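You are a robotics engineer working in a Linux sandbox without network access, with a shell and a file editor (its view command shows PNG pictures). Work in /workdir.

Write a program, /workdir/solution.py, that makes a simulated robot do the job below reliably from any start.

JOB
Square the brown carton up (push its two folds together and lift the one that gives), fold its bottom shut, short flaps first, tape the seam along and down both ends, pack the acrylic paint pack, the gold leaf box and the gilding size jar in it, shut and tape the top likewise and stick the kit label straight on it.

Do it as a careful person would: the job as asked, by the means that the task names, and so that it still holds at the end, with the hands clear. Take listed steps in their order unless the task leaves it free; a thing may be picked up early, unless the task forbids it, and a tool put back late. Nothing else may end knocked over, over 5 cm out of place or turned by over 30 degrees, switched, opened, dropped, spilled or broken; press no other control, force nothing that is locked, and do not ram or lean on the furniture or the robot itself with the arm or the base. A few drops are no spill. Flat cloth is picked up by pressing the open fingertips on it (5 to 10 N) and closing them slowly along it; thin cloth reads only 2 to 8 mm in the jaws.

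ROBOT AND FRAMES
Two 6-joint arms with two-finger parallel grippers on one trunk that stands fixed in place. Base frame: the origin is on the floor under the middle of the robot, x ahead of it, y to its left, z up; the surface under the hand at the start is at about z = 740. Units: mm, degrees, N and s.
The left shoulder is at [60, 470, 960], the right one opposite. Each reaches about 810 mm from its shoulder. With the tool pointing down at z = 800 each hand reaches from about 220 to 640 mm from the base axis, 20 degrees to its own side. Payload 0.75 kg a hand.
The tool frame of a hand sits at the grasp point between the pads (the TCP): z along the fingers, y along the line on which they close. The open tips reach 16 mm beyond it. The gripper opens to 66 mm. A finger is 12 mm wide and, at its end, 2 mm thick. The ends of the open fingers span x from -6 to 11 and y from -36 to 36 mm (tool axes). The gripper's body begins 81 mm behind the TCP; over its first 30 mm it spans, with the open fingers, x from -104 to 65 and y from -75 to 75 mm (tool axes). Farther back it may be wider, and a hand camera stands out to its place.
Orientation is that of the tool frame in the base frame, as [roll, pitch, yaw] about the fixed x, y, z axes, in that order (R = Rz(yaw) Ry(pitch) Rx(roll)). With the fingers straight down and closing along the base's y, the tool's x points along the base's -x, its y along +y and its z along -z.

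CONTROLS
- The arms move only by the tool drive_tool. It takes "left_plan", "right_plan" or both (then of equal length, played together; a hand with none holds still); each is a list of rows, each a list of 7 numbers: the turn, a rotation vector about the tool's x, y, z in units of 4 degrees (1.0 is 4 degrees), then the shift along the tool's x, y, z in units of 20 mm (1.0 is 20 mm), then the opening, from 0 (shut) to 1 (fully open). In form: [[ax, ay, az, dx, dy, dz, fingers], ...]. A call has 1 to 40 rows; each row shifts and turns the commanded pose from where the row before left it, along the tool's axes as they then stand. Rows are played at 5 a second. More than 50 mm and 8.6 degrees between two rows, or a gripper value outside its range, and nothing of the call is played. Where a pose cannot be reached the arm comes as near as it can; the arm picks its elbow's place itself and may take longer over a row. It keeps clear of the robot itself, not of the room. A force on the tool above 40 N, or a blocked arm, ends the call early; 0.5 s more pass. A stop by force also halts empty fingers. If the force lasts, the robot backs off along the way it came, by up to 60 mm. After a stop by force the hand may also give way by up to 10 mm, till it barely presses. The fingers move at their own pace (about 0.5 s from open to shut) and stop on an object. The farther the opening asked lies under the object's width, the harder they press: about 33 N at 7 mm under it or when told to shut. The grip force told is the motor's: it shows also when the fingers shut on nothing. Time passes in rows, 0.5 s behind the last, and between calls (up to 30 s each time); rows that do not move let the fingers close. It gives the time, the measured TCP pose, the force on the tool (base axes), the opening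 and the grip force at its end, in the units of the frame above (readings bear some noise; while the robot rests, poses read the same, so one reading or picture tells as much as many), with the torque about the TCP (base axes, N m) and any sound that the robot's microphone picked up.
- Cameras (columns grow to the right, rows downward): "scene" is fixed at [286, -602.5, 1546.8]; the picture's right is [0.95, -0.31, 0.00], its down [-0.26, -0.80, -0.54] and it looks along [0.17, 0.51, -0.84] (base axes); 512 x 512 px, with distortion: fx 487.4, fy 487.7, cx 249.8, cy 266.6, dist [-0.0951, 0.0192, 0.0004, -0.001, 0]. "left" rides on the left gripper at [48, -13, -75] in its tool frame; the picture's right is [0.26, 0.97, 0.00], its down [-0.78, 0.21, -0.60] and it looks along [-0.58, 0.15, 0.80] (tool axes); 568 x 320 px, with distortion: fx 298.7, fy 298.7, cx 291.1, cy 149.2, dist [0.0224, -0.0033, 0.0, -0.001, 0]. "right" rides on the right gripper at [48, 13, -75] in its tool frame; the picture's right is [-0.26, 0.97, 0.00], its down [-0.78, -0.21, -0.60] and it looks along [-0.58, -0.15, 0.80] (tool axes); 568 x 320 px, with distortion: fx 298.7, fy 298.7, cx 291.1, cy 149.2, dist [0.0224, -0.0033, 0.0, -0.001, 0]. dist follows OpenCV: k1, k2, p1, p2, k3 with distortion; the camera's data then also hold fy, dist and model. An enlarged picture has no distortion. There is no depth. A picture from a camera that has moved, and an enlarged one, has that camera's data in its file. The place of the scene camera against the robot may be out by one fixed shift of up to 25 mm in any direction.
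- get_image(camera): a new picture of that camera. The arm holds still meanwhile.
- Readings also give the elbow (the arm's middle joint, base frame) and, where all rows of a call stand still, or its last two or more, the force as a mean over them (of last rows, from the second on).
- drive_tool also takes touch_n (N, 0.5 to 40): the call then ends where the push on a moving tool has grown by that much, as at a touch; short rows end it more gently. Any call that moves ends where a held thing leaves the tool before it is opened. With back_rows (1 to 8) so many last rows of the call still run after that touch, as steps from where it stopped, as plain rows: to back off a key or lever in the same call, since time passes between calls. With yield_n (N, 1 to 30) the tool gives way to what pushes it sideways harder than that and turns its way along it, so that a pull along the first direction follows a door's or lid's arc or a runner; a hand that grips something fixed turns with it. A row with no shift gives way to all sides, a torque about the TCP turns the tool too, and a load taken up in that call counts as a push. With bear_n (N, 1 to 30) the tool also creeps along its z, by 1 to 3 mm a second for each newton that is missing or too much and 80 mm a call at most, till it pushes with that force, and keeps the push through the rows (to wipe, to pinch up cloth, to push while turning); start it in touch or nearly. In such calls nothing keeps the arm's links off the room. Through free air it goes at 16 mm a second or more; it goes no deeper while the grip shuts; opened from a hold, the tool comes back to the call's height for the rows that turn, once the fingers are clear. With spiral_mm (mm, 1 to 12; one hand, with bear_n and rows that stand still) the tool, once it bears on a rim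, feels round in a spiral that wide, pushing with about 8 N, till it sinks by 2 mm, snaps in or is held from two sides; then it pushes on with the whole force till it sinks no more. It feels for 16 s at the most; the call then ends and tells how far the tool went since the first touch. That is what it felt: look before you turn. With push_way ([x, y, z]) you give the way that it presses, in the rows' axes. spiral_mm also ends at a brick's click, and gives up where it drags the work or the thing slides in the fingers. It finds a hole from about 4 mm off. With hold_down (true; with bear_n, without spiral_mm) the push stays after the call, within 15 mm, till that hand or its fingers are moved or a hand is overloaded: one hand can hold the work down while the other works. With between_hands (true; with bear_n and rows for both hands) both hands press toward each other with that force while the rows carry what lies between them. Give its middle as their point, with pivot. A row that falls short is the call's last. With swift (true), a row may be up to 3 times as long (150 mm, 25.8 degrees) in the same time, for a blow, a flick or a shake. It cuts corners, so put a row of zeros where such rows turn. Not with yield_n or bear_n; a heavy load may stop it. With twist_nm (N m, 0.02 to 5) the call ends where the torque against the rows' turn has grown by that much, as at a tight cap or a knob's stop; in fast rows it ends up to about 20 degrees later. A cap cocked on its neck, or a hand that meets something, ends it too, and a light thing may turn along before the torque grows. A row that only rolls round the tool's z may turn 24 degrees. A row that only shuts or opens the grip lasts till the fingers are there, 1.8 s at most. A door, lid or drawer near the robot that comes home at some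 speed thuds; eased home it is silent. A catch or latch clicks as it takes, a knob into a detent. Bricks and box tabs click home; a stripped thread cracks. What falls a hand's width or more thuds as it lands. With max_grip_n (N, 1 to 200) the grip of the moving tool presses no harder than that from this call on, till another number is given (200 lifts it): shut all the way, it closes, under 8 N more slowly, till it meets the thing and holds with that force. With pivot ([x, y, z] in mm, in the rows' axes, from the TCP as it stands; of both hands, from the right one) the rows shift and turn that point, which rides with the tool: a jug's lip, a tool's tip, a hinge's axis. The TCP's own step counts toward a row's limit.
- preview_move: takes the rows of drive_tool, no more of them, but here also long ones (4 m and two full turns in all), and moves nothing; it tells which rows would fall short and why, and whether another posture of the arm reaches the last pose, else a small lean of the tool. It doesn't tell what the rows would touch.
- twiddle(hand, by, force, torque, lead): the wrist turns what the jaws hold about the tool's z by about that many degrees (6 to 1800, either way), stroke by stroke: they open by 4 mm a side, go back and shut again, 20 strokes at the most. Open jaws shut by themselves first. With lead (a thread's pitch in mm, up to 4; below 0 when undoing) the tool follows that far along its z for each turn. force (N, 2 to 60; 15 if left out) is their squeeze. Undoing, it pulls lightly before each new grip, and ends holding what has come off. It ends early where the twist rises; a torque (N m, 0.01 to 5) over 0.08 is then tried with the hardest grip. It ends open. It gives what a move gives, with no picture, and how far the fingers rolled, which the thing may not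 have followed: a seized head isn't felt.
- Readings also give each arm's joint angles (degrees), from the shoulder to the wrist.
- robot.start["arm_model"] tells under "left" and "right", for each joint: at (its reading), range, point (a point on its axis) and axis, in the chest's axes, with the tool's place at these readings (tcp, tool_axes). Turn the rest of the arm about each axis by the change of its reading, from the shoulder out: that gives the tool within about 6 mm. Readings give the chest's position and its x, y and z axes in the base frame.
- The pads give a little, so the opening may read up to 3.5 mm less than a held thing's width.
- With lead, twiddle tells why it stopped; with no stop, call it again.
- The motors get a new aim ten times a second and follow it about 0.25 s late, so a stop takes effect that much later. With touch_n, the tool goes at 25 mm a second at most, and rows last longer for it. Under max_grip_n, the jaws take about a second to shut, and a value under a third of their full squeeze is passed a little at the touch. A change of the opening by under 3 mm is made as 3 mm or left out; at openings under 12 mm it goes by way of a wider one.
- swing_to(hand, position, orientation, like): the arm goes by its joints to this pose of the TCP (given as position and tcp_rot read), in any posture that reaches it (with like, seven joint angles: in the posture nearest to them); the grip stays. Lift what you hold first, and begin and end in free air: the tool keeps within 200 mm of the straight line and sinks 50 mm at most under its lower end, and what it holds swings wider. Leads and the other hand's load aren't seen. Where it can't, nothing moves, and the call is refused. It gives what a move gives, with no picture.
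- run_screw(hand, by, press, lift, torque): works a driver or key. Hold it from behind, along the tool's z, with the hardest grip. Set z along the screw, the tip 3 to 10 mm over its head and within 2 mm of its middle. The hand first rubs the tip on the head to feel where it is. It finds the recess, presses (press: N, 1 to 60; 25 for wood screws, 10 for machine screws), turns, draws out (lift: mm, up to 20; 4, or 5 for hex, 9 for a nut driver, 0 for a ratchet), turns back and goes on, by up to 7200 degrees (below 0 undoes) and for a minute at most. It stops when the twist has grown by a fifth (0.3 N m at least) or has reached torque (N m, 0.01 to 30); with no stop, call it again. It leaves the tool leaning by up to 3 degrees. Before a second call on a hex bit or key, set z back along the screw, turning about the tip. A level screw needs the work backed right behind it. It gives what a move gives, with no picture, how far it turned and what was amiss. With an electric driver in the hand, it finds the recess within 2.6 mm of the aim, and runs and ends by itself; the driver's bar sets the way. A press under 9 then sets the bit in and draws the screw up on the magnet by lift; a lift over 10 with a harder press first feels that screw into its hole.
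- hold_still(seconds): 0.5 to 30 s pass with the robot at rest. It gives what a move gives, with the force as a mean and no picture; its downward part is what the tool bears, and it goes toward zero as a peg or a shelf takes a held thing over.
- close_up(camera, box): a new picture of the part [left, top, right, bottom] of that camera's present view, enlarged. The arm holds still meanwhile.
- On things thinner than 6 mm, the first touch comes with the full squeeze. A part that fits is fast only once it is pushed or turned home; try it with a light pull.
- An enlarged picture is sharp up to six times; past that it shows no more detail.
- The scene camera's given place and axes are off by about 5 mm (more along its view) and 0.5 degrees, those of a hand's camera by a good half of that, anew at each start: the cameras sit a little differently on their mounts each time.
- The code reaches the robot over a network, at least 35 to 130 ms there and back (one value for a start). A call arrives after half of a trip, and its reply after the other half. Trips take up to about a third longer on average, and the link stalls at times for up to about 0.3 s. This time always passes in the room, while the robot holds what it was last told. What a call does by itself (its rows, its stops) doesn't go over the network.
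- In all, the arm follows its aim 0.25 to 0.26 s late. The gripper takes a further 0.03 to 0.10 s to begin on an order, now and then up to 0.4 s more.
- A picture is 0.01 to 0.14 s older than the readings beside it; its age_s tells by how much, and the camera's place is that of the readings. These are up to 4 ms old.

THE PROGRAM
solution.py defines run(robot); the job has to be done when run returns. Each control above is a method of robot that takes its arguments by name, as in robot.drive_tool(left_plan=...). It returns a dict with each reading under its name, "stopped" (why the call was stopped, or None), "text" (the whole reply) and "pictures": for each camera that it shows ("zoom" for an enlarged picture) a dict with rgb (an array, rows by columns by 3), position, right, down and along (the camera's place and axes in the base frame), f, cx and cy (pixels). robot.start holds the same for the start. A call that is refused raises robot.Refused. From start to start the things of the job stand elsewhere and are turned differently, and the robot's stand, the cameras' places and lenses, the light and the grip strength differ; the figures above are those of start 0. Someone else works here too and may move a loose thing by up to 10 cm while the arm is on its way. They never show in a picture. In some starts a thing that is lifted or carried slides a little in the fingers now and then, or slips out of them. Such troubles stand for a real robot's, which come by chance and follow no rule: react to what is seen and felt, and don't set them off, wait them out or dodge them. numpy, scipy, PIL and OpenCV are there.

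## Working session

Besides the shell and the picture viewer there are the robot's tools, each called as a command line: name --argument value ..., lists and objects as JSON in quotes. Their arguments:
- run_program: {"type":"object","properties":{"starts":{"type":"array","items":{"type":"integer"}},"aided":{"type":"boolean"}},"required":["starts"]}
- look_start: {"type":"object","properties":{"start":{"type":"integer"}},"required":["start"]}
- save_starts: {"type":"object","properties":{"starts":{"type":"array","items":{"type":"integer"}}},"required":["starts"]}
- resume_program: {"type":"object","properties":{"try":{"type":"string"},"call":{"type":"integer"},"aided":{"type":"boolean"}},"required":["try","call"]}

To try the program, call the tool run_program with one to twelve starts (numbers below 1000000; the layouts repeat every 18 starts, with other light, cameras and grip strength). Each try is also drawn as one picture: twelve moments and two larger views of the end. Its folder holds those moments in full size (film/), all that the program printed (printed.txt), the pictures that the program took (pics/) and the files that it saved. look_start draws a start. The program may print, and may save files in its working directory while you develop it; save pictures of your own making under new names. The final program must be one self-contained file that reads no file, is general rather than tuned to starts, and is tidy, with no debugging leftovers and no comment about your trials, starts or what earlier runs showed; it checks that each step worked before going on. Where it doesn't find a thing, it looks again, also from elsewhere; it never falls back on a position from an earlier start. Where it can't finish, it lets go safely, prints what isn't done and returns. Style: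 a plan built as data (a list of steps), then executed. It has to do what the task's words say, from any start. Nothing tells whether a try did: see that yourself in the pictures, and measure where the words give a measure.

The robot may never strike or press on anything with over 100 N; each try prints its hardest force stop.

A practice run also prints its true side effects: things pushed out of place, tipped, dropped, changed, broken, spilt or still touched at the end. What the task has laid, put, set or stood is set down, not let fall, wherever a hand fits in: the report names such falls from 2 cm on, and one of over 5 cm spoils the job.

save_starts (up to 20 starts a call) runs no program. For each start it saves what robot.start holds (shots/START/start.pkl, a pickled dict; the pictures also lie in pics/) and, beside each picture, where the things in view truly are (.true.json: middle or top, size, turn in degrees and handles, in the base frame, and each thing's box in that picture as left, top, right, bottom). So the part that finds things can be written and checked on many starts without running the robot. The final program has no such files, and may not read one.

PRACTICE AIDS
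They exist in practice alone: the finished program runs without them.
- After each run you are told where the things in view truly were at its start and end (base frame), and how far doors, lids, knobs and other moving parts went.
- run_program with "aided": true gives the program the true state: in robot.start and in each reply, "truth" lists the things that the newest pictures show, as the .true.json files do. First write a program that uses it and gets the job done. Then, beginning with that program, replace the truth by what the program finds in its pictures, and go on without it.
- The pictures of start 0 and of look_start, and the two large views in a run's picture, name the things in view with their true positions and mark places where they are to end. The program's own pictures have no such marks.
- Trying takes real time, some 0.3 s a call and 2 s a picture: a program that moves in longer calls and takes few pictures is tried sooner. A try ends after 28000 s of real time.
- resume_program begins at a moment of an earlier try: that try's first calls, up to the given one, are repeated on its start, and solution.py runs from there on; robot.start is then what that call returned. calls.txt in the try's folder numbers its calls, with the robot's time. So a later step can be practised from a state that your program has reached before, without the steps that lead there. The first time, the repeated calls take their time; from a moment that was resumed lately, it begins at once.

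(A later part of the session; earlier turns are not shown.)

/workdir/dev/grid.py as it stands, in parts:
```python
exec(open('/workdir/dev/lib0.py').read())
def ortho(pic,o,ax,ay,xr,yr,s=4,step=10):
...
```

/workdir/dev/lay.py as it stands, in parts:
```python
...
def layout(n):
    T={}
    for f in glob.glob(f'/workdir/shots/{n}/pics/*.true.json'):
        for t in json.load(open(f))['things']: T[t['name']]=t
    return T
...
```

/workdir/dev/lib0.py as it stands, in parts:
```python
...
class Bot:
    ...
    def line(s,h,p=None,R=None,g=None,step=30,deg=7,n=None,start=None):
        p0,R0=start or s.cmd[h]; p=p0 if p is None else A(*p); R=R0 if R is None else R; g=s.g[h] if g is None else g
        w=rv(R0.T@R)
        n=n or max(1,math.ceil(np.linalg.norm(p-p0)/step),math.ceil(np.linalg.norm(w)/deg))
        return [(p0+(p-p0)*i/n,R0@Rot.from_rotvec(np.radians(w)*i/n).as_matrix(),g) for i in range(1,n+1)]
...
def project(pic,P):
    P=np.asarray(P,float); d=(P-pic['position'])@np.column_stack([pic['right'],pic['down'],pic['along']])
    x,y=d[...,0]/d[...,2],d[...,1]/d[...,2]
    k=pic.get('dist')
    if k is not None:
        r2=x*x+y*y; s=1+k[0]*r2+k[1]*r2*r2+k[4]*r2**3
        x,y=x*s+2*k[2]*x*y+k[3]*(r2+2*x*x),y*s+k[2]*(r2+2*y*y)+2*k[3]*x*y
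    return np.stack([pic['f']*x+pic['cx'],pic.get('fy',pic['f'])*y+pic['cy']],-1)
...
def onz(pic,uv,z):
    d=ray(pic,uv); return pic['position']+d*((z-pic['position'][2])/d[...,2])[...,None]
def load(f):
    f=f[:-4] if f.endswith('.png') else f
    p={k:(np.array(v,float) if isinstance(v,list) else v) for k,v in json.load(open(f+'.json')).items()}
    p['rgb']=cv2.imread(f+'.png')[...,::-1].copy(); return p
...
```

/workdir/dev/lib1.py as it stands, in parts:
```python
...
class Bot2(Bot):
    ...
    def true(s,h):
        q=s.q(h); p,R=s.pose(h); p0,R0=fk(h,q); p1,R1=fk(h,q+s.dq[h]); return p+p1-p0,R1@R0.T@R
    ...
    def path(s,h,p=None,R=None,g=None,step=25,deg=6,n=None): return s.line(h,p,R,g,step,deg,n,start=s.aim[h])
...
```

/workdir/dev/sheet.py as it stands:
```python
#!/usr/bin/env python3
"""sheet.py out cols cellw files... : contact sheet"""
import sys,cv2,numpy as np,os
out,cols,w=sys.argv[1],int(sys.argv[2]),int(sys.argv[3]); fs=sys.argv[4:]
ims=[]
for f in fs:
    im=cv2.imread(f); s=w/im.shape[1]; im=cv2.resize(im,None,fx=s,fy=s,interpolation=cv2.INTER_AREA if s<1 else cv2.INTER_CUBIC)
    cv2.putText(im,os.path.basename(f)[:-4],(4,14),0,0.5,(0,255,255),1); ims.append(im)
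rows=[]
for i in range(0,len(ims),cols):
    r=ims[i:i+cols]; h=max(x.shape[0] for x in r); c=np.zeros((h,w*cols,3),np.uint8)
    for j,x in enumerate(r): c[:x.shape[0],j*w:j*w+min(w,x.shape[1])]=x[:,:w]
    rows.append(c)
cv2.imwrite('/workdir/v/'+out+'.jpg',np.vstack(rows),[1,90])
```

```bash
cd /workdir; ls runs | tail -5; ls runs/044*; ls runs/044*/*; tail -5 runs/044*/*/calls.txt 2>/dev/null || tail -5 runs/044*/calls.txt; cat dev/lay.py; cat dev/dry.py; cat dev/p.sh
```

```text
041_start13
042_start13
043_start13
044_start13
045_start13
calls.txt
film
film.png
pics
printed.txt
solution.py
state.pkl
runs/044_start13/calls.txt
runs/044_start13/film.png
runs/044_start13/printed.txt
runs/044_start13/solution.py
runs/044_start13/state.pkl

runs/044_start13/film:
00_424s.png
01_424s.png
02_437s.png
03_437s.png
04_437s.png
05_437s.png
06_460s.png
07_460s.png
08_460s.png
09_460s.png
10_469s.png
11_469s.png

runs/044_start13/pics:
263_left.json
263_left.png
264_scene.json
264_scene.png
279_zoom.json
279_zoom.png
289_zoom.json
289_zoom.png
240 464.3 s drive_tool
241 465.6 s drive_tool
242 467.0 s drive_tool
243 468.4 s drive_tool
244 468.6 s close_up
import json,glob,numpy as np,cv2,math
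def layout(n):
    T={}
    for f in glob.glob(f'/workdir/shots/{n}/pics/*.true.json'):
        for t in json.load(open(f))['things']: T[t['name']]=t
    return T
def rect(c,sx,sy,yaw,off=(0,0)):
    a=math.radians(yaw); R=np.array([[math.cos(a),-math.sin(a)],[math.sin(a),math.cos(a)]])
    return (np.array([[-1,-1],[1,-1],[1,1],[-1,1]])*[sx/2,sy/2]+off)@R.T+c[:2]
if __name__=='__main__':
    S=.26; tiles=[]
    px=lambda P:np.round(np.stack([(450-P[:,1])*S,(850-P[:,0])*S],1)).astype(np.int32)
    for n in range(18):
        im=np.full((int(700*S),int(1200*S),3),255,np.uint8); T=layout(n)
        for x in range(200,850,100): cv2.polylines(im,[px(np.array([[x,450],[x,-750]]))],False,(225,225,225))
        for y in range(-700,450,100): cv2.polylines(im,[px(np.array([[150,y],[850,y]]))],False,(225,225,225) if y else (150,150,150))
        for k,col in(('acrylic paint pack',(0,160,0)),('gold leaf box',(0,0,0)),('gilding size jar',(200,0,200)),('label feeder',(90,90,90)),('kit label',(200,120,0)),('red tape gun',(0,0,255)),('leaflet',(0,200,200))):
            if k in T: t=T[k]; cv2.polylines(im,[px(rect(np.array(t['centre']),*t['size'][:2],t['yaw']))],True,col)
        t=T.get('brown carton')
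        if t: cv2.polylines(im,[px(rect(np.array(t['centre']),360,251,t['yaw'],(75,0)))],True,(0,100,180))
        cv2.putText(im,str(n),(3,14),0,.5,(0,0,0)); cv2.rectangle(im,(0,0),im.shape[1::-1],(0,0,0)); tiles.append(im)
    cv2.imwrite('/workdir/v/a.png',np.vstack([np.hstack(tiles[i:i+3]) for i in range(0,18,3)]))
"""dry run of solution.py on an ideal arm: catches limits and crashes"""
import sys,pickle,json,numpy as np,runpy,os
G=runpy.run_path('/workdir/solution.py'); globals().update({k:v for k,v in G.items() if not k.startswith('__')})
class Refused(Exception): pass
class Fake:
    Refused=Refused
    def __init__(s,n,start=None):
        s.start=pickle.load(open(f'/workdir/shots/{n}/start.pkl','rb')) if start is None else start
        T={}
        for c in('scene','left','right'):
            for t in json.load(open(f'/workdir/shots/{n}/pics/000_{c}.true.json'))['things']: T[t['name']]=t
        s.start['truth']=list(T.values()); s.r=dict(s.start); s.r['stopped']=None; s.n=0
        s.P={h:(A(*s.r[h+'_position']),rpy(s.r[h+'_tcp_rot'])) for h in('left','right')}
        s.q={h:np.delete(s.r[h+'_joint angles'],2) for h in s.P}
    def put(s,h,p,R,near=None):
        q=ikn(h,p,R,s.q[h] if near is None else near)
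        if not okq(q): print('!! limit',h,p,q)
        elif near is None and np.abs(q-s.q[h]).max()>30: print('!! jump',h,p,s.q[h],q)
        if q is not None: s.q[h]=q
        s.P[h]=(p,R); s.r[h+'_position']=list(p); s.r[h+'_tcp_rot']=list(to_rpy(R)); s.r[h+'_joint angles']=list(np.insert(s.q[h],2,0))
    def out(s): s.n+=1; return dict(s.r)
    def swing_to(s,hand,position,orientation,like=None):
        s.put(hand,A(*position),rpy(orientation),np.delete(like,2) if like else s.q[hand]); return s.out()
    def drive_tool(s,left_plan=None,right_plan=None,**k):
        for h,pl in(('left',left_plan),('right',right_plan)):
            for r in pl or []:
                p,R=s.P[h]; r=np.array(r)
                if not k.get('swift') and (np.linalg.norm(r[3:6])>2.5 or (np.linalg.norm(r[:3])>2.15 and np.abs(r[:2]).max()>0)): print('!! long row',h,r)
                s.put(h,p+R@r[3:6]*20,R@Rot.from_rotvec(np.radians(r[:3]*4)).as_matrix()); s.r[h+'_gripper_width']=66*r[6]
        return s.out()
    def get_image(s,camera): return s.out()
    def close_up(s,camera,box): return dict(s.out(),pictures={'zoom':s.r['pictures'][camera]})
    def hold_still(s,seconds): return s.out()
if __name__=='__main__':
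    os.makedirs('/tmp/dry',exist_ok=True); os.chdir('/tmp/dry')
    f=Fake(int(sys.argv[1])); run(f); print('calls',f.n)
#!/bin/bash
cat $(ls -d /workdir/runs/* | tail -1)/printed.txt | sed -E 's/ z \[[^]]*\] ang/ ang/; s/ top .*//; s/  +/ /g' | head -${1:-40}
```

View /workdir/start0/pics/000_scene.png

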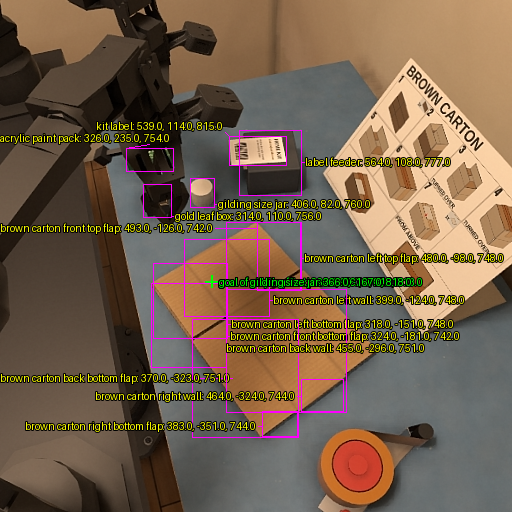

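```bash
cd /workdir; python dev/lay.py; python - <<'E'
import sys; sys.path.insert(0,'dev')
from lay import layout
for n in range(18):
    T=layout(n); s=f'{n:2d} '
    for k in ('brown carton','acrylic paint pack','gold leaf box','gilding size jar','label feeder','kit label','red tape gun','leaflet'):
        t=T.get(k); s+= f" {k.split()[-1][:4]}({t['centre'][0]:.0f},{t['centre'][1]:.0f};{t['yaw']:.0f})" if t else f' {k.split()[-1][:4]}(-)'
    print(s)
T=layout(0)
for k,t in T.items():
    if 'carton ' not in k: print(k,{a:b for a,b in t.items() if a not in('box','name')})
E
```

```text
 0  cart(408,-153;-72) pack(326,235;-7) box(314,110;82) jar(406,82;-163) feed(564,108;-102) labe(539,114;-102) gun(-) leaf(-)
 1  cart(537,-142;-95) pack(425,234;60) box(480,84;150) jar(600,207;169) feed(671,64;-104) labe(646,70;-104) gun(-) leaf(-)
 2  cart(363,-90;-73) pack(340,204;-18) box(315,95;180) jar(337,316;-67) feed(495,126;-104) labe(470,132;-104) gun(-) leaf(-)
 3  cart(368,-118;-62) pack(390,236;-79) box(362,87;-61) jar(454,45;97) feed(559,110;-88) labe(533,109;-88) gun(432,-470;-12) leaf(-)
 4  cart(474,-163;-94) pack(449,241;-100) box(330,33;97) jar(418,95;103) feed(581,90;-90) labe(555,90;-90) gun(-) leaf(-)
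 5  cart(427,-45;-103) pack(480,208;167) box(347,184;24) jar(326,301;150) feed(-) labe(601,156;-96) gun(-) leaf(-)
 6  cart(460,-75;-90) pack(429,318;0) box(557,266;-24) jar(459,165;-56) feed(581,140;-90) labe(555,140;-90) gun(-) leaf(-)
 7  cart(522,-16;-97) pack(398,305;-95) box(350,167;-64) jar(547,320;-120) feed(609,193;-67) labe(585,182;-67) gun(-) leaf(-)
 8  cart(460,-75;-90) pack(429,278;-23) box(326,116;-108) jar(459,153;-18) feed(581,140;-90) labe(555,140;-90) gun(-) leaf(-)
 9  cart(480,-207;-94) pack(413,233;4) box(355,-13;-67) jar(448,4;25) feed(609,38;-59) labe(587,25;-59) gun(-) leaf(-)
10  cart(-) pack(420,303;-58) box(338,129;168) jar(313,271;-34) feed(591,180;-90) labe(565,180;-90) gun(-) leaf(-)
11  cart(522,-210;-88) pack(376,101;-70) box(324,-68;129) jar(542,107;46) feed(570,-11;-89) labe(544,-12;-89) gun(-) leaf(-)
12  cart(460,-175;-90) pack(579,152;-165) box(447,45;-19) jar(299,116;-87) feed(-) labe(555,40;-90) gun(-) leaf(-)
13  cart(410,-125;-90) pack(320,199;149) box(301,39;50) jar(423,211;166) feed(531,90;-90) labe(505,90;-90) gun(-) leaf(-)
14  cart(390,-251;-95) pack(460,-21;67) box(324,27;105) jar(377,176;-17) feed(-) labe(579,-43;-94) gun(-) leaf(-)
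15  cart(460,-175;-90) pack(411,192;-115) box(341,61;150) jar(450,48;-143) feed(-) labe(555,40;-90) gun(-) leaf(-)
16  cart(423,-57;-72) pack(334,288;-101) box(499,299;47) jar(429,180;35) feed(598,143;-72) labe(573,135;-72) gun(-) leaf(-)
17  cart(343,-105;-66) pack(490,272;-168) box(292,84;-106) jar(425,126;-41) feed(560,140;-100) labe(535,144;-100) gun(458,-493;-5) leaf(-)
brown carton {'centre': [408.0, -153.0, 742.0], 'size': [210.0, 101.0, 4.0], 'yaw': -72.0, 'tilt': 0, 'foot_top_z': [740.0, 743.0]}
acrylic paint pack {'centre': [326.0, 235.0, 754.0], 'size': [110.0, 52.0, 28.0], 'yaw': -7.0, 'tilt': 0, 'foot_top_z': [740.0, 768.0]}
gold leaf box {'centre': [314.0, 110.0, 756.0], 'size': [85.0, 50.0, 32.0], 'yaw': 82.0, 'tilt': 0, 'foot_top_z': [740.0, 772.0]}
gilding size jar {'centre': [406.0, 82.0, 760.0], 'size': [48.0, 48.0, 41.0], 'yaw': -163.0, 'tilt': 0, 'foot_top_z': [740.0, 781.0]}
kit label {'centre': [539.0, 114.0, 815.0], 'size': [76.0, 114.0, 0.0], 'yaw': -102.0, 'tilt': 0, 'foot_top_z': [814.0, 816.0]}
label feeder {'centre': [564.0, 108.0, 777.0], 'size': [120.0, 118.0, 75.0], 'yaw': -102.0, 'tilt': 0, 'foot_top_z': [740.0, 815.0]}
```

View /workdir/v/a.png

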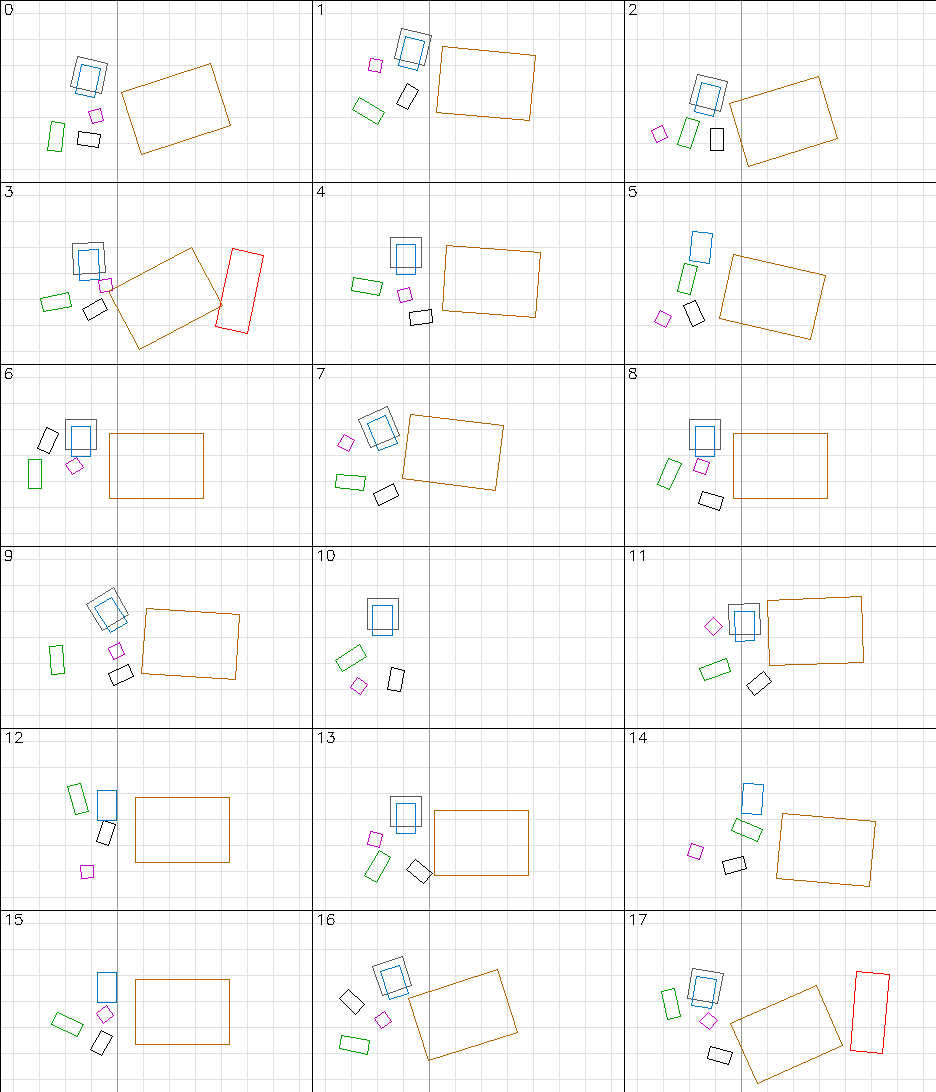

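View /workdir/runs/044_start13/film.png

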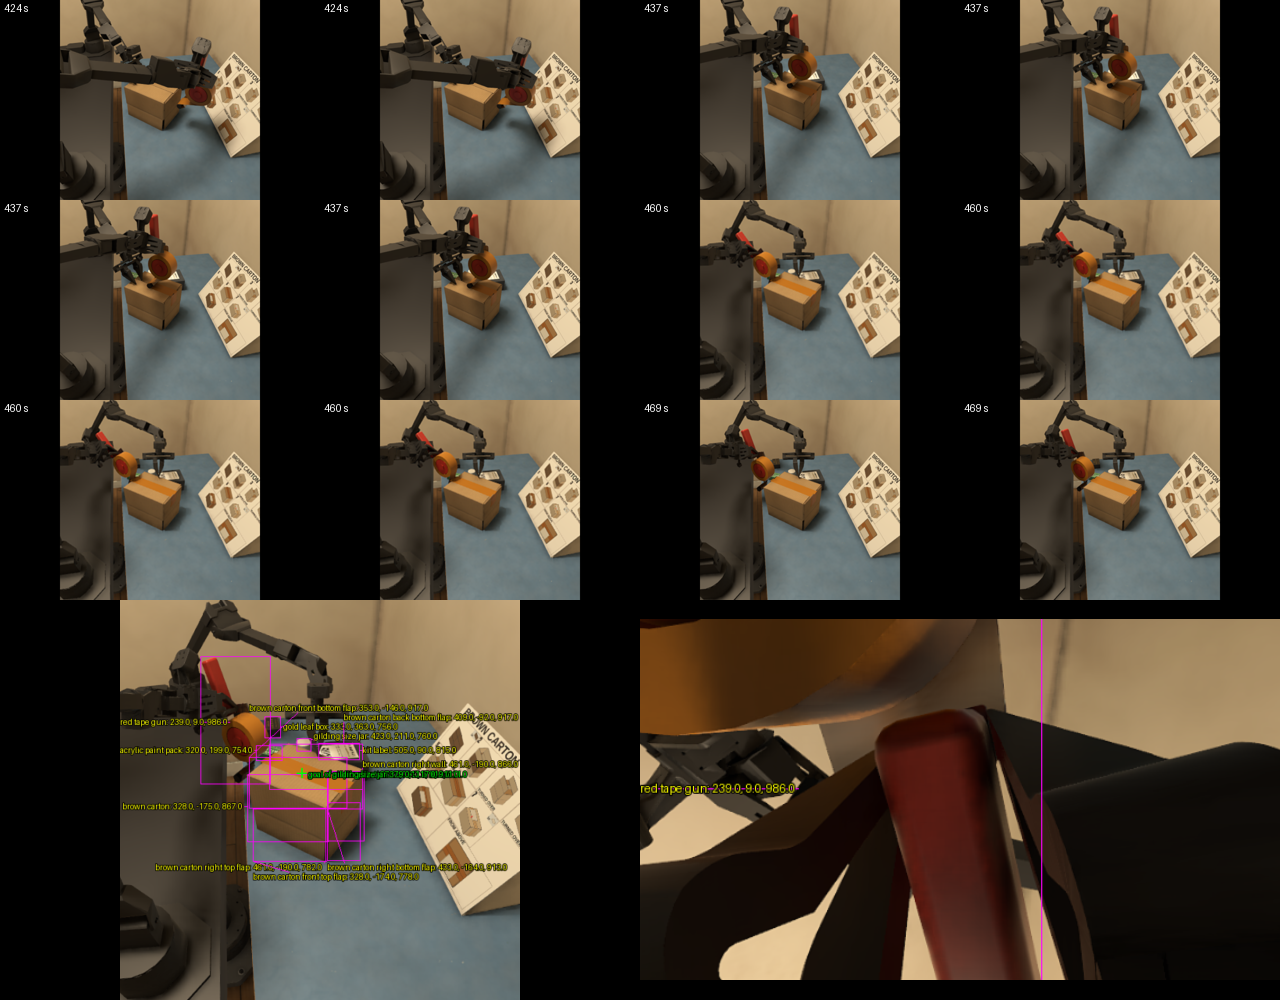

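```bash
cd /workdir; ls v pics | head -50; ls runs; ls runs/001*/pics runs/002*/pics; cat runs/001*/solution.py | tail -30
```

```text
pics:

v:
a.jpg
a.png
all0.png
all1.png
film.png
z.png
002_start1
003_start0
004_start3
005_start3
006_start8
007_start13
007_start8
008_start8
009_start8
010_start13
011_start13
012_start13
013_start13
014_start13
015_start13
016_start13
017_start13
018_start13
019_start13
020_start13
021_start13
022_start13
023_start13
024_start13
025_start13
026_start13
027_start13
028_start13
029_start13
030_start13
031_start13
032_start13
033_start13
034_start13
035_start13
036_start13
037_start13
038_start13
039_start13
040_start13
041_start13
042_start13
043_start13
044_start13
045_start13
runs/002_start1/pics:
000_left.json
000_left.png
000_right.json
000_right.png
000_scene.json
000_scene.pngls: cannot access 'runs/001*/pics': No such file or directory
cat: 'runs/001*/solution.py': No such file or directory
```

```bash
cd /workdir; for r in 003 004 005; do ls runs/${r}*/pics/*.png; done; cat runs/005*/solution.py | tail -22
```

```text
runs/003_start0/pics/000_left.png
runs/003_start0/pics/000_right.png
runs/003_start0/pics/000_scene.png
runs/003_start0/pics/003_scene.png
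runs/003_start0/pics/004_right.png
runs/003_start0/pics/005_zoom.png
runs/003_start0/pics/006_zoom.png
runs/003_start0/pics/007_zoom.png
runs/003_start0/pics/008_zoom.png
runs/003_start0/pics/009_zoom.png
runs/003_start0/pics/010_zoom.png
runs/003_start0/pics/011_zoom.png
runs/003_start0/pics/012_zoom.png
runs/003_start0/pics/013_zoom.png
runs/004_start3/pics/000_left.png
runs/004_start3/pics/000_right.png
runs/004_start3/pics/000_scene.png
runs/004_start3/pics/005_right.png
runs/004_start3/pics/007_zoom.png
runs/004_start3/pics/011_right.png
runs/004_start3/pics/012_zoom.png
runs/004_start3/pics/017_right.png
runs/004_start3/pics/018_zoom.png
runs/004_start3/pics/023_right.png
runs/004_start3/pics/024_zoom.png
runs/004_start3/pics/029_right.png
runs/004_start3/pics/030_zoom.png
runs/004_start3/pics/035_right.png
runs/004_start3/pics/036_zoom.png
runs/004_start3/pics/041_right.png
runs/004_start3/pics/042_zoom.png
runs/004_start3/pics/045_scene.png
runs/004_start3/pics/046_zoom.png
runs/004_start3/pics/047_zoom.png
runs/004_start3/pics/048_zoom.png
runs/004_start3/pics/049_zoom.png
runs/005_start3/pics/000_left.png
runs/005_start3/pics/000_right.png
runs/005_start3/pics/000_scene.png
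runs/005_start3/pics/006_right.png
runs/005_start3/pics/007_zoom.png
runs/005_start3/pics/012_right.png
runs/005_start3/pics/013_zoom.png
    return np.multiply.outer(x,pic['right'])+np.multiply.outer(y,pic['down'])+pic['along']
def onz(pic,uv,z):
    d=ray(pic,uv); return pic['position']+d*((z-pic['position'][2])/d[...,2])[...,None]
def load(f):
    f=f[:-4] if f.endswith('.png') else f
    p={k:(np.array(v,float) if isinstance(v,list) else v) for k,v in json.load(open(f+'.json')).items()}
    p['rgb']=cv2.imread(f+'.png')[...,::-1].copy(); return p
def run(robot):
    b=Bot(robot)
    b.swing('left',(250,650,1050),DOWN)
    T=A(555,-535,785)
    for C,T,up in [((450,-490,1150),A(450,-490,769),-X),((545,-535,970),T,-X),((530,-680,915),T,Z),((560,-420,935),T,Z),((640,-480,940),T,A(-1,1,0))]:
        p,R=cam_pose('right',C,T,up,0)
        q=ik('right',p,R)
        if not okq(q): print('no',C,q); continue
        p0,R0=b.cmd['right']
        b.move('right',p=A(p0[0],p0[1],max(p0[2],950)))
        b.swing('right',A(p[0],p[1],max(p[2],950)),R)
        b.move('right',p=p); b.show('right')
        pic=b.pic('right'); u,v=project(pic,T)
        w=140 if C[2]>1100 else 90
        b.zoom('right',[u-w,v-w,u+w,v+w])
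```

```bash
cd /workdir; python dev/sheet.py a 3 480 runs/003*/pics/00[5-9]_zoom.png runs/003*/pics/01[0-3]_zoom.png
```

```text
(no output)
```

View /workdir/v/a.jpg

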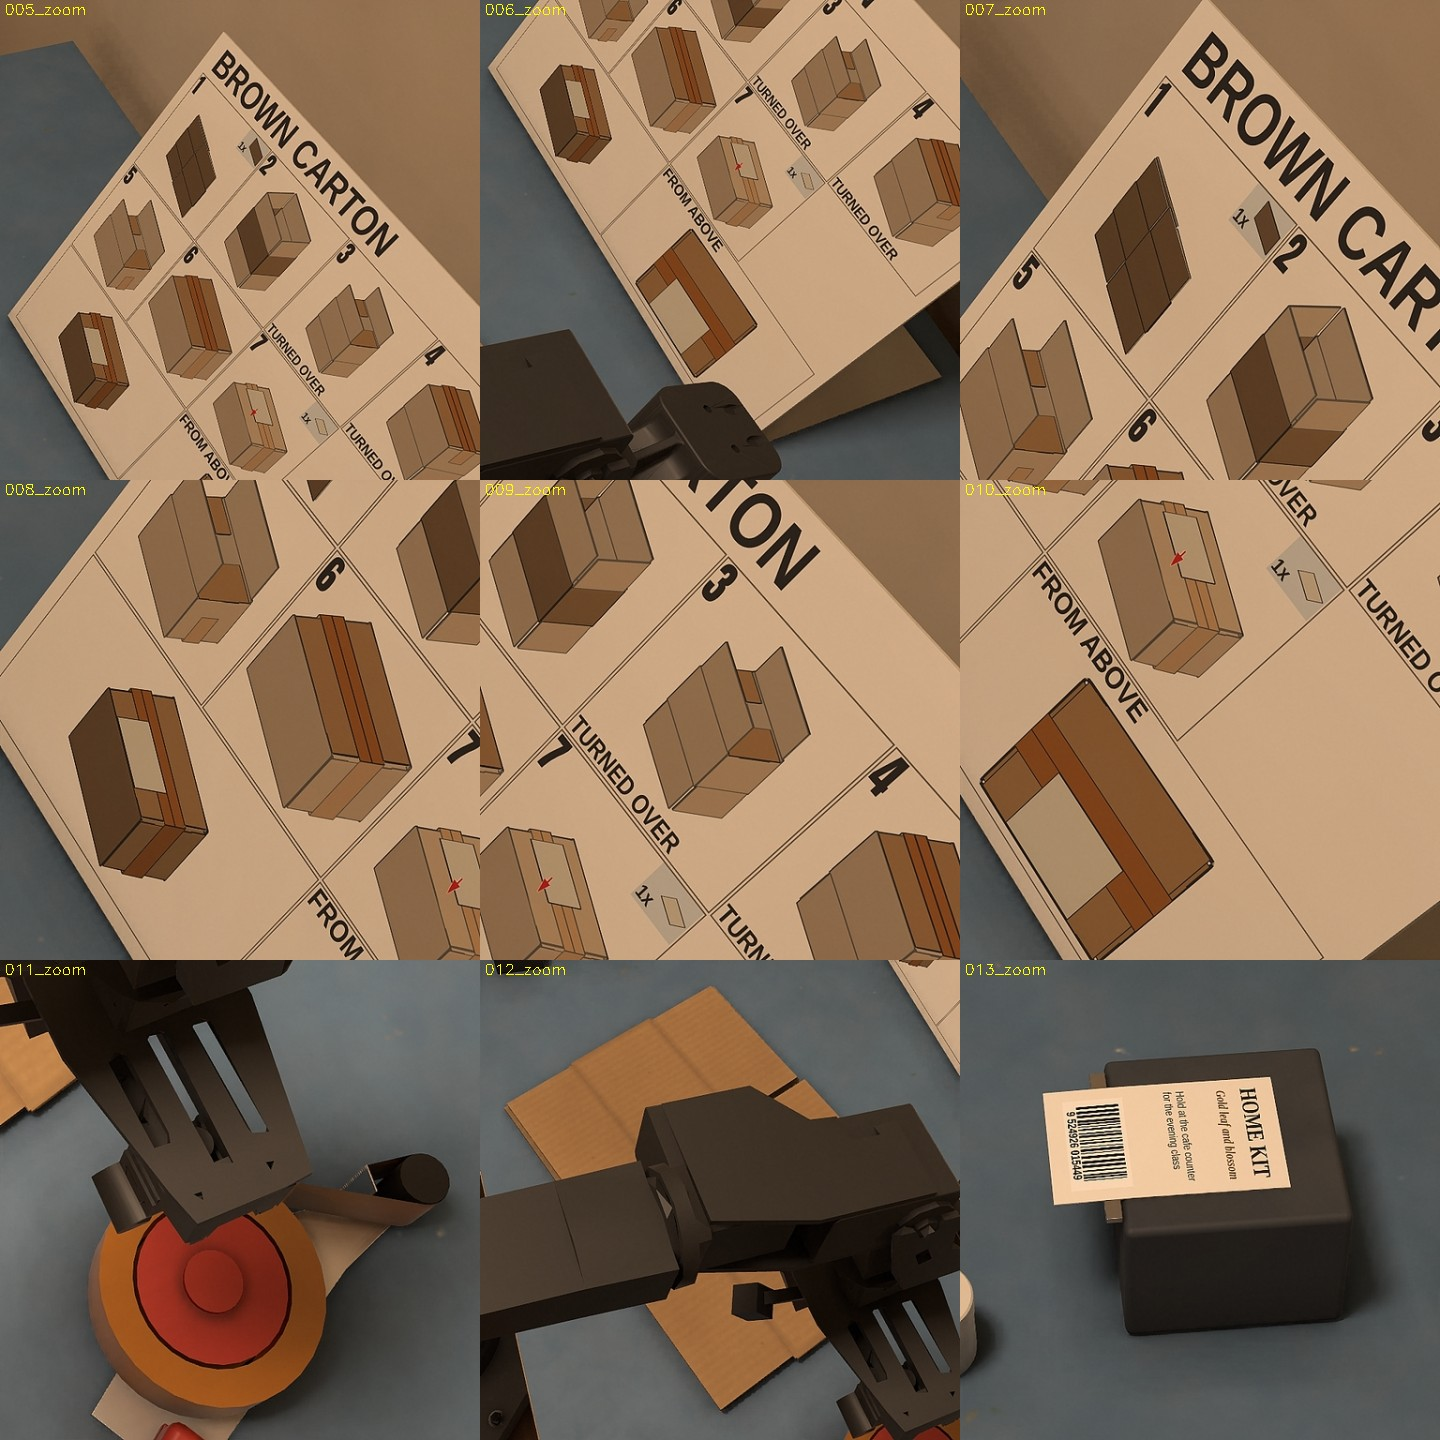

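```bash
cd /workdir; python - <<'E'
import json
d=json.load(open('shots/0/pics/000_scene.true.json'))
print(d.keys())
for k in d:
    if k!='things': print(k,d[k])
for t in d['things']: print({a:b for a,b in t.items() if a not in('box',)})
E
ls start0 start0/pics; cat runs/044*/calls.txt | head -3
```

```text
dict_keys(['time_s', 'things'])
time_s 0.0
{'name': 'brown carton', 'centre': [408.0, -153.0, 742.0], 'size': [210.0, 101.0, 4.0], 'yaw': -72.0, 'tilt': 0, 'foot_top_z': [740.0, 743.0]}
{'name': 'acrylic paint pack', 'centre': [326.0, 235.0, 754.0], 'size': [110.0, 52.0, 28.0], 'yaw': -7.0, 'tilt': 0, 'foot_top_z': [740.0, 768.0]}
{'name': 'brown carton inside', 'top': [366.0, -167.0, 818.0], 'size': [198.0, 138.0], 'yaw': -72.0}
{'name': 'gold leaf box', 'centre': [314.0, 110.0, 756.0], 'size': [85.0, 50.0, 32.0], 'yaw': 82.0, 'tilt': 0, 'foot_top_z': [740.0, 772.0]}
{'name': 'gilding size jar', 'centre': [406.0, 82.0, 760.0], 'size': [48.0, 48.0, 41.0], 'yaw': -163.0, 'tilt': 0, 'foot_top_z': [740.0, 781.0]}
{'name': 'kit label', 'centre': [539.0, 114.0, 815.0], 'size': [76.0, 114.0, 0.0], 'yaw': -102.0, 'tilt': 0, 'foot_top_z': [814.0, 816.0]}
{'name': 'label feeder', 'centre': [564.0, 108.0, 777.0], 'size': [120.0, 118.0, 75.0], 'yaw': -102.0, 'tilt': 0, 'foot_top_z': [740.0, 815.0]}
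{'name': 'brown carton left bottom flap', 'centre': [318.0, -151.0, 748.0], 'handles': [[297.0, -183.0, 749.0]], 'moves': 'turns', 'axis': [0.31, -0.95, 0.03], 'pivot': [355.0, -139.0, 748.0], 'now': 0.0, 'shut_open': [90.0, 0.0]}
{'name': 'brown carton front bottom flap', 'centre': [324.0, -181.0, 742.0], 'handles': [[285.0, -158.0, 742.0]], 'moves': 'turns', 'axis': [-0.31, 0.95, 0.0], 'pivot': [360.0, -169.0, 742.0], 'now': 0.0, 'shut_open': [90.0, 0.0]}
{'name': 'brown carton left wall', 'centre': [399.0, -124.0, 748.0], 'moves': 'turns', 'axis': [-0.95, -0.31, 0.0], 'pivot': [422.0, -196.0, 749.0], 'now': 2.0, 'shut_open': [90.0, 0.0]}
{'name': 'brown carton left top flap', 'centre': [480.0, -98.0, 748.0], 'handles': [[508.0, -89.0, 748.0]], 'moves': 'turns', 'axis': [-0.31, 0.95, -0.03], 'pivot': [444.0, -110.0, 748.0], 'now': 0.0, 'shut_open': [90.0, 0.0]}
{'name': 'brown carton back bottom flap', 'centre': [370.0, -323.0, 751.0], 'handles': [[353.0, -365.0, 751.0]], 'moves': 'turns', 'axis': [0.31, -0.95, 0.0], 'pivot': [407.0, -311.0, 751.0], 'now': 0.0, 'shut_open': [90.0, 0.0]}
{'name': 'brown carton back wall', 'centre': [455.0, -296.0, 751.0], 'moves': 'turns', 'axis': [-0.95, -0.31, 0.0], 'pivot': [487.0, -395.0, 749.0], 'now': 178.0, 'shut_open': [90.0, 0.0]}
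{'name': 'brown carton front top flap', 'centre': [493.0, -126.0, 742.0], 'handles': [[521.0, -116.0, 742.0]], 'moves': 'turns', 'axis': [0.31, -0.95, 0.0], 'pivot': [457.0, -137.0, 742.0], 'now': 0.0, 'shut_open': [90.0, 0.0]}
{'name': 'brown carton right bottom flap', 'centre': [383.0, -351.0, 744.0], 'handles': [[348.0, -337.0, 744.0]], 'moves': 'turns', 'axis': [-0.31, 0.95, -0.03], 'pivot': [420.0, -339.0, 744.0], 'now': -0.0, 'shut_open': [90.0, 0.0]}
{'name': 'brown carton right wall', 'centre': [464.0, -324.0, 744.0], 'moves': 'turns', 'axis': [-0.95, -0.31, 0.0], 'pivot': [441.0, -253.0, 743.0], 'now': 2.0, 'shut_open': [90.0, 0.0]}
start0:
pics

start0/pics:
000_left.json
000_left.png
000_right.json
000_right.png
000_scene.json
000_scene.png
1 2.4 s swing_to
2 3.8 s drive_tool
3 4.6 s drive_tool
```

```bash
cd /workdir; python dev/sheet.py a 6 300 $(for i in $(seq 0 17); do echo shots/$i/pics/000_scene.png; done); python - <<'E'
import pickle,numpy as np
np.set_printoptions(precision=2,suppress=True,linewidth=200)
for n in (0,1,2,5,9,14):
    s=pickle.load(open(f'/workdir/shots/{n}/start.pkl','rb')); p=s['pictures']['scene']
    print(n,s['chest position'],s['chest axes'][0],p['position'],p['along'],p['f'],s['left_position'],s['right_position'])
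print(s.keys()); print(s['arm_model']['left'])
E
```

```text
0 [-0.2, -0.1, 960.0] [1.0, 0.0004, 0.0] [ 286.  -602.5 1546.8] [ 0.17  0.51 -0.84] 487.4 [342.4, 87.5, 997.5] [307.4, -174.5, 1063.7]
1 [-0.0, 0.0, 960.0] [1.0, 0.0004, 0.0] [ 370.8 -533.4 1603.2] [ 0.23  0.42 -0.88] 501.8 [383.4, 164.2, 972.4] [363.5, -205.6, 1033.3]
2 [-0.1, 0.1, 959.8] [1.0, 0.0004, 0.0] [  75.6 -666.6 1355.1] [ 0.32  0.7  -0.64] 497.0 [313.3, 165.4, 1035.9] [339.0, -97.2, 1032.5]
5 [-0.1, 0.1, 960.1] [1.0, 0.0, 0.0] [ 188.2 -512.6 1541.9] [ 0.3   0.51 -0.81] 443.4 [310.5, 169.8, 1068.1] [284.7, -42.4, 1066.8]
9 [0.1, 0.0, 960.0] [1.0, 0.0, 0.0] [ 161.3 -733.4 1480.3] [ 0.41  0.54 -0.74] 498.2 [336.5, 105.5, 991.9] [384.9, -243.1, 1048.1]
14 [-0.1, 0.1, 960.1] [1.0, 0.0, 0.0] [ 186.  -899.6 1405.9] [ 0.29  0.7  -0.66] 409.1 [351.8, 26.5, 1000.9] [422.5, -345.0, 1041.8]
dict_keys(['stopped', 'text', 'time', 'left_position', 'left_tcp_rot', 'left_force', 'left_wrist_torque', 'left_gripper_width', 'left_grip_force', 'left_joint angles', 'left_elbow', 'right_position', 'right_tcp_rot', 'right_force', 'right_wrist_torque', 'right_gripper_width', 'right_grip_force', 'right_joint angles', 'right_elbow', 'chest position', 'chest axes', 'pictures', 'arm_model'])
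{'at': [56.65, 40.56, 0.0, 39.58, 0.02, 101.35, 56.32], 'range': [[-175.0, 175.0], [-104.0, 70.0], [0.0, 0.0], [2.0, 178.0], [-175.0, 175.0], [-105.0, 126.0], [-175.0, 175.0]], 'point': [[60.0, 470.0, -48.1], [60.0, 470.0, 0.0], [60.0, 470.0, 0.0], [192.1, 269.2, 189.2], [300.4, 104.6, 223.4], [354.6, 22.3, 240.6], [353.1, 24.6, 135.9]], 'axis': [[0.0, 0.0, -1.0], [0.8353, 0.5497, 0.0], [0.0, 0.0, 0.0], [0.8353, 0.5497, 0.0], [-0.5416, 0.823, -0.1713], [0.8354, 0.5497, -0.0003], [0.0145, -0.0215, 0.9997]], 'slides': [False, False, False, False, False, False, False], 'tcp': [351.8, 26.6, 40.9], 'tool_axes': [[-0.9999, 0.0049, 0.0138], [0.0052, 0.9998, 0.0214], [-0.0137, 0.0215, -0.9997]]}
```

View /workdir/v/a.jpg

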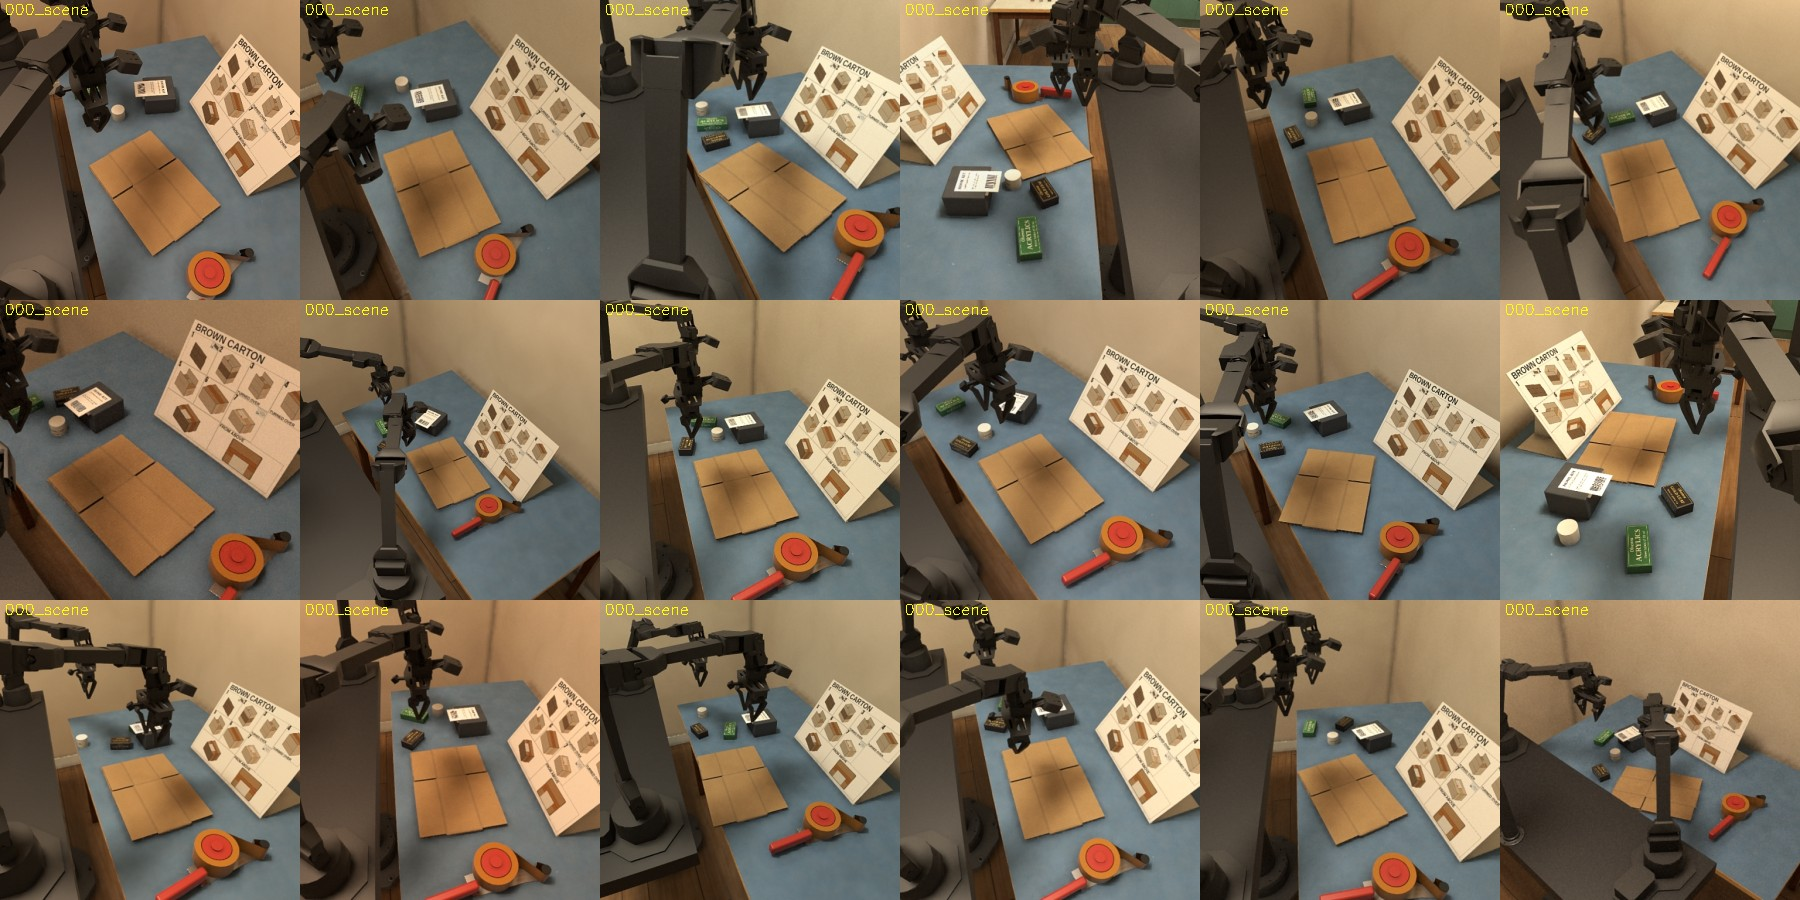

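```bash
cd /workdir; cat > /tmp/top.py <<'E'
exec(open('/workdir/dev/lib0.py').read())
tiles=[]; S=.3
for n in range(18):
    p=load(f'/workdir/shots/{n}/pics/000_scene')
    r,c=np.mgrid[0:int(800*S),0:int(1300*S)]; P=np.stack([950-r/S,500-c/S,np.full(r.shape,740.)],-1)
    uv=project(p,P).astype(np.float32); im=cv2.remap(p['rgb'],uv[...,0],uv[...,1],cv2.INTER_LINEAR)[...,::-1].copy()
    px=lambda x,y:(int((500-y)*S),int((950-x)*S))
    for x in(250,500,750): cv2.line(im,px(x,500),px(x,-800),(0,255,255),1)
    for y in(250,0,-250,-500): cv2.line(im,px(150,y),px(950,y),(0,255,255),1)
    f=p['rgb'].astype(float); red=((f[...,0]>2.3*f[...,1])&(f[...,0]>70)&(f[...,1]<1.7*f[...,2]+5)).astype(np.uint8)
    k,lab,st,cen=cv2.connectedComponentsWithStats(cv2.morphologyEx(red,cv2.MORPH_CLOSE,np.ones((5,5))))
    o=np.argsort(-st[1:,4])[:2]+1
    print(n,[ (onz(p,cen[i],790)[:2].round(),int(st[i,4])) for i in o])
    cv2.putText(im,str(n),(3,14),0,.5,(255,255,255)); tiles.append(im)
tiles+=[tiles[0]*0]*2
cv2.imwrite('/workdir/v/a.jpg',np.vstack([np.hstack(tiles[i:i+4]) for i in range(0,20,4)]))
E
python /tmp/top.py
```

```text
0 [(array([ 478., -527.]), 1970), (array([ 437., -578.]), 12)]
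1 [(array([ 554., -472.]), 1670), (array([ 498., -545.]), 536)]
2 [(array([ 495., -405.]), 1693), (array([ 386., -491.]), 1610)]
3 [(array([ 388., -460.]), 353), (array([ 490., -499.]), 249)]
4 [(array([ 522., -499.]), 1607), (array([ 399., -551.]), 1387)]
5 [(array([ 569., -372.]), 1085), (array([ 457., -448.]), 985)]
6 [(array([ 519., -466.]), 2490), (array([ 446., -506.]), 452)]
7 [(array([ 410., -377.]), 600), (array([ 546., -341.]), 571)]
8 [(array([ 487., -438.]), 1727), (array([ 370., -490.]), 1521)]
9 [(array([ 535., -567.]), 1563), (array([ 400., -575.]), 1375)]
10 [(array([ 532., -430.]), 1247), (array([ 424., -521.]), 1150)]
11 [(array([ 461., -646.]), 250), (array([ 280., -614.]), 120)]
12 [(array([ 396., -603.]), 1654), (array([ 519., -550.]), 1624)]
13 [(array([ 479., -500.]), 1875), (array([ 373., -550.]), 1330)]
14 [(array([ 431., -626.]), 1039), (array([ 566., -594.]), 996)]
15 [(array([ 504., -558.]), 1645), (array([ 401., -604.]), 868)]
16 [(array([ 523., -476.]), 1794), (array([ 417., -511.]), 1111)]
17 [(array([ 363., -514.]), 547), (array([ 507., -490.]), 468)]
```

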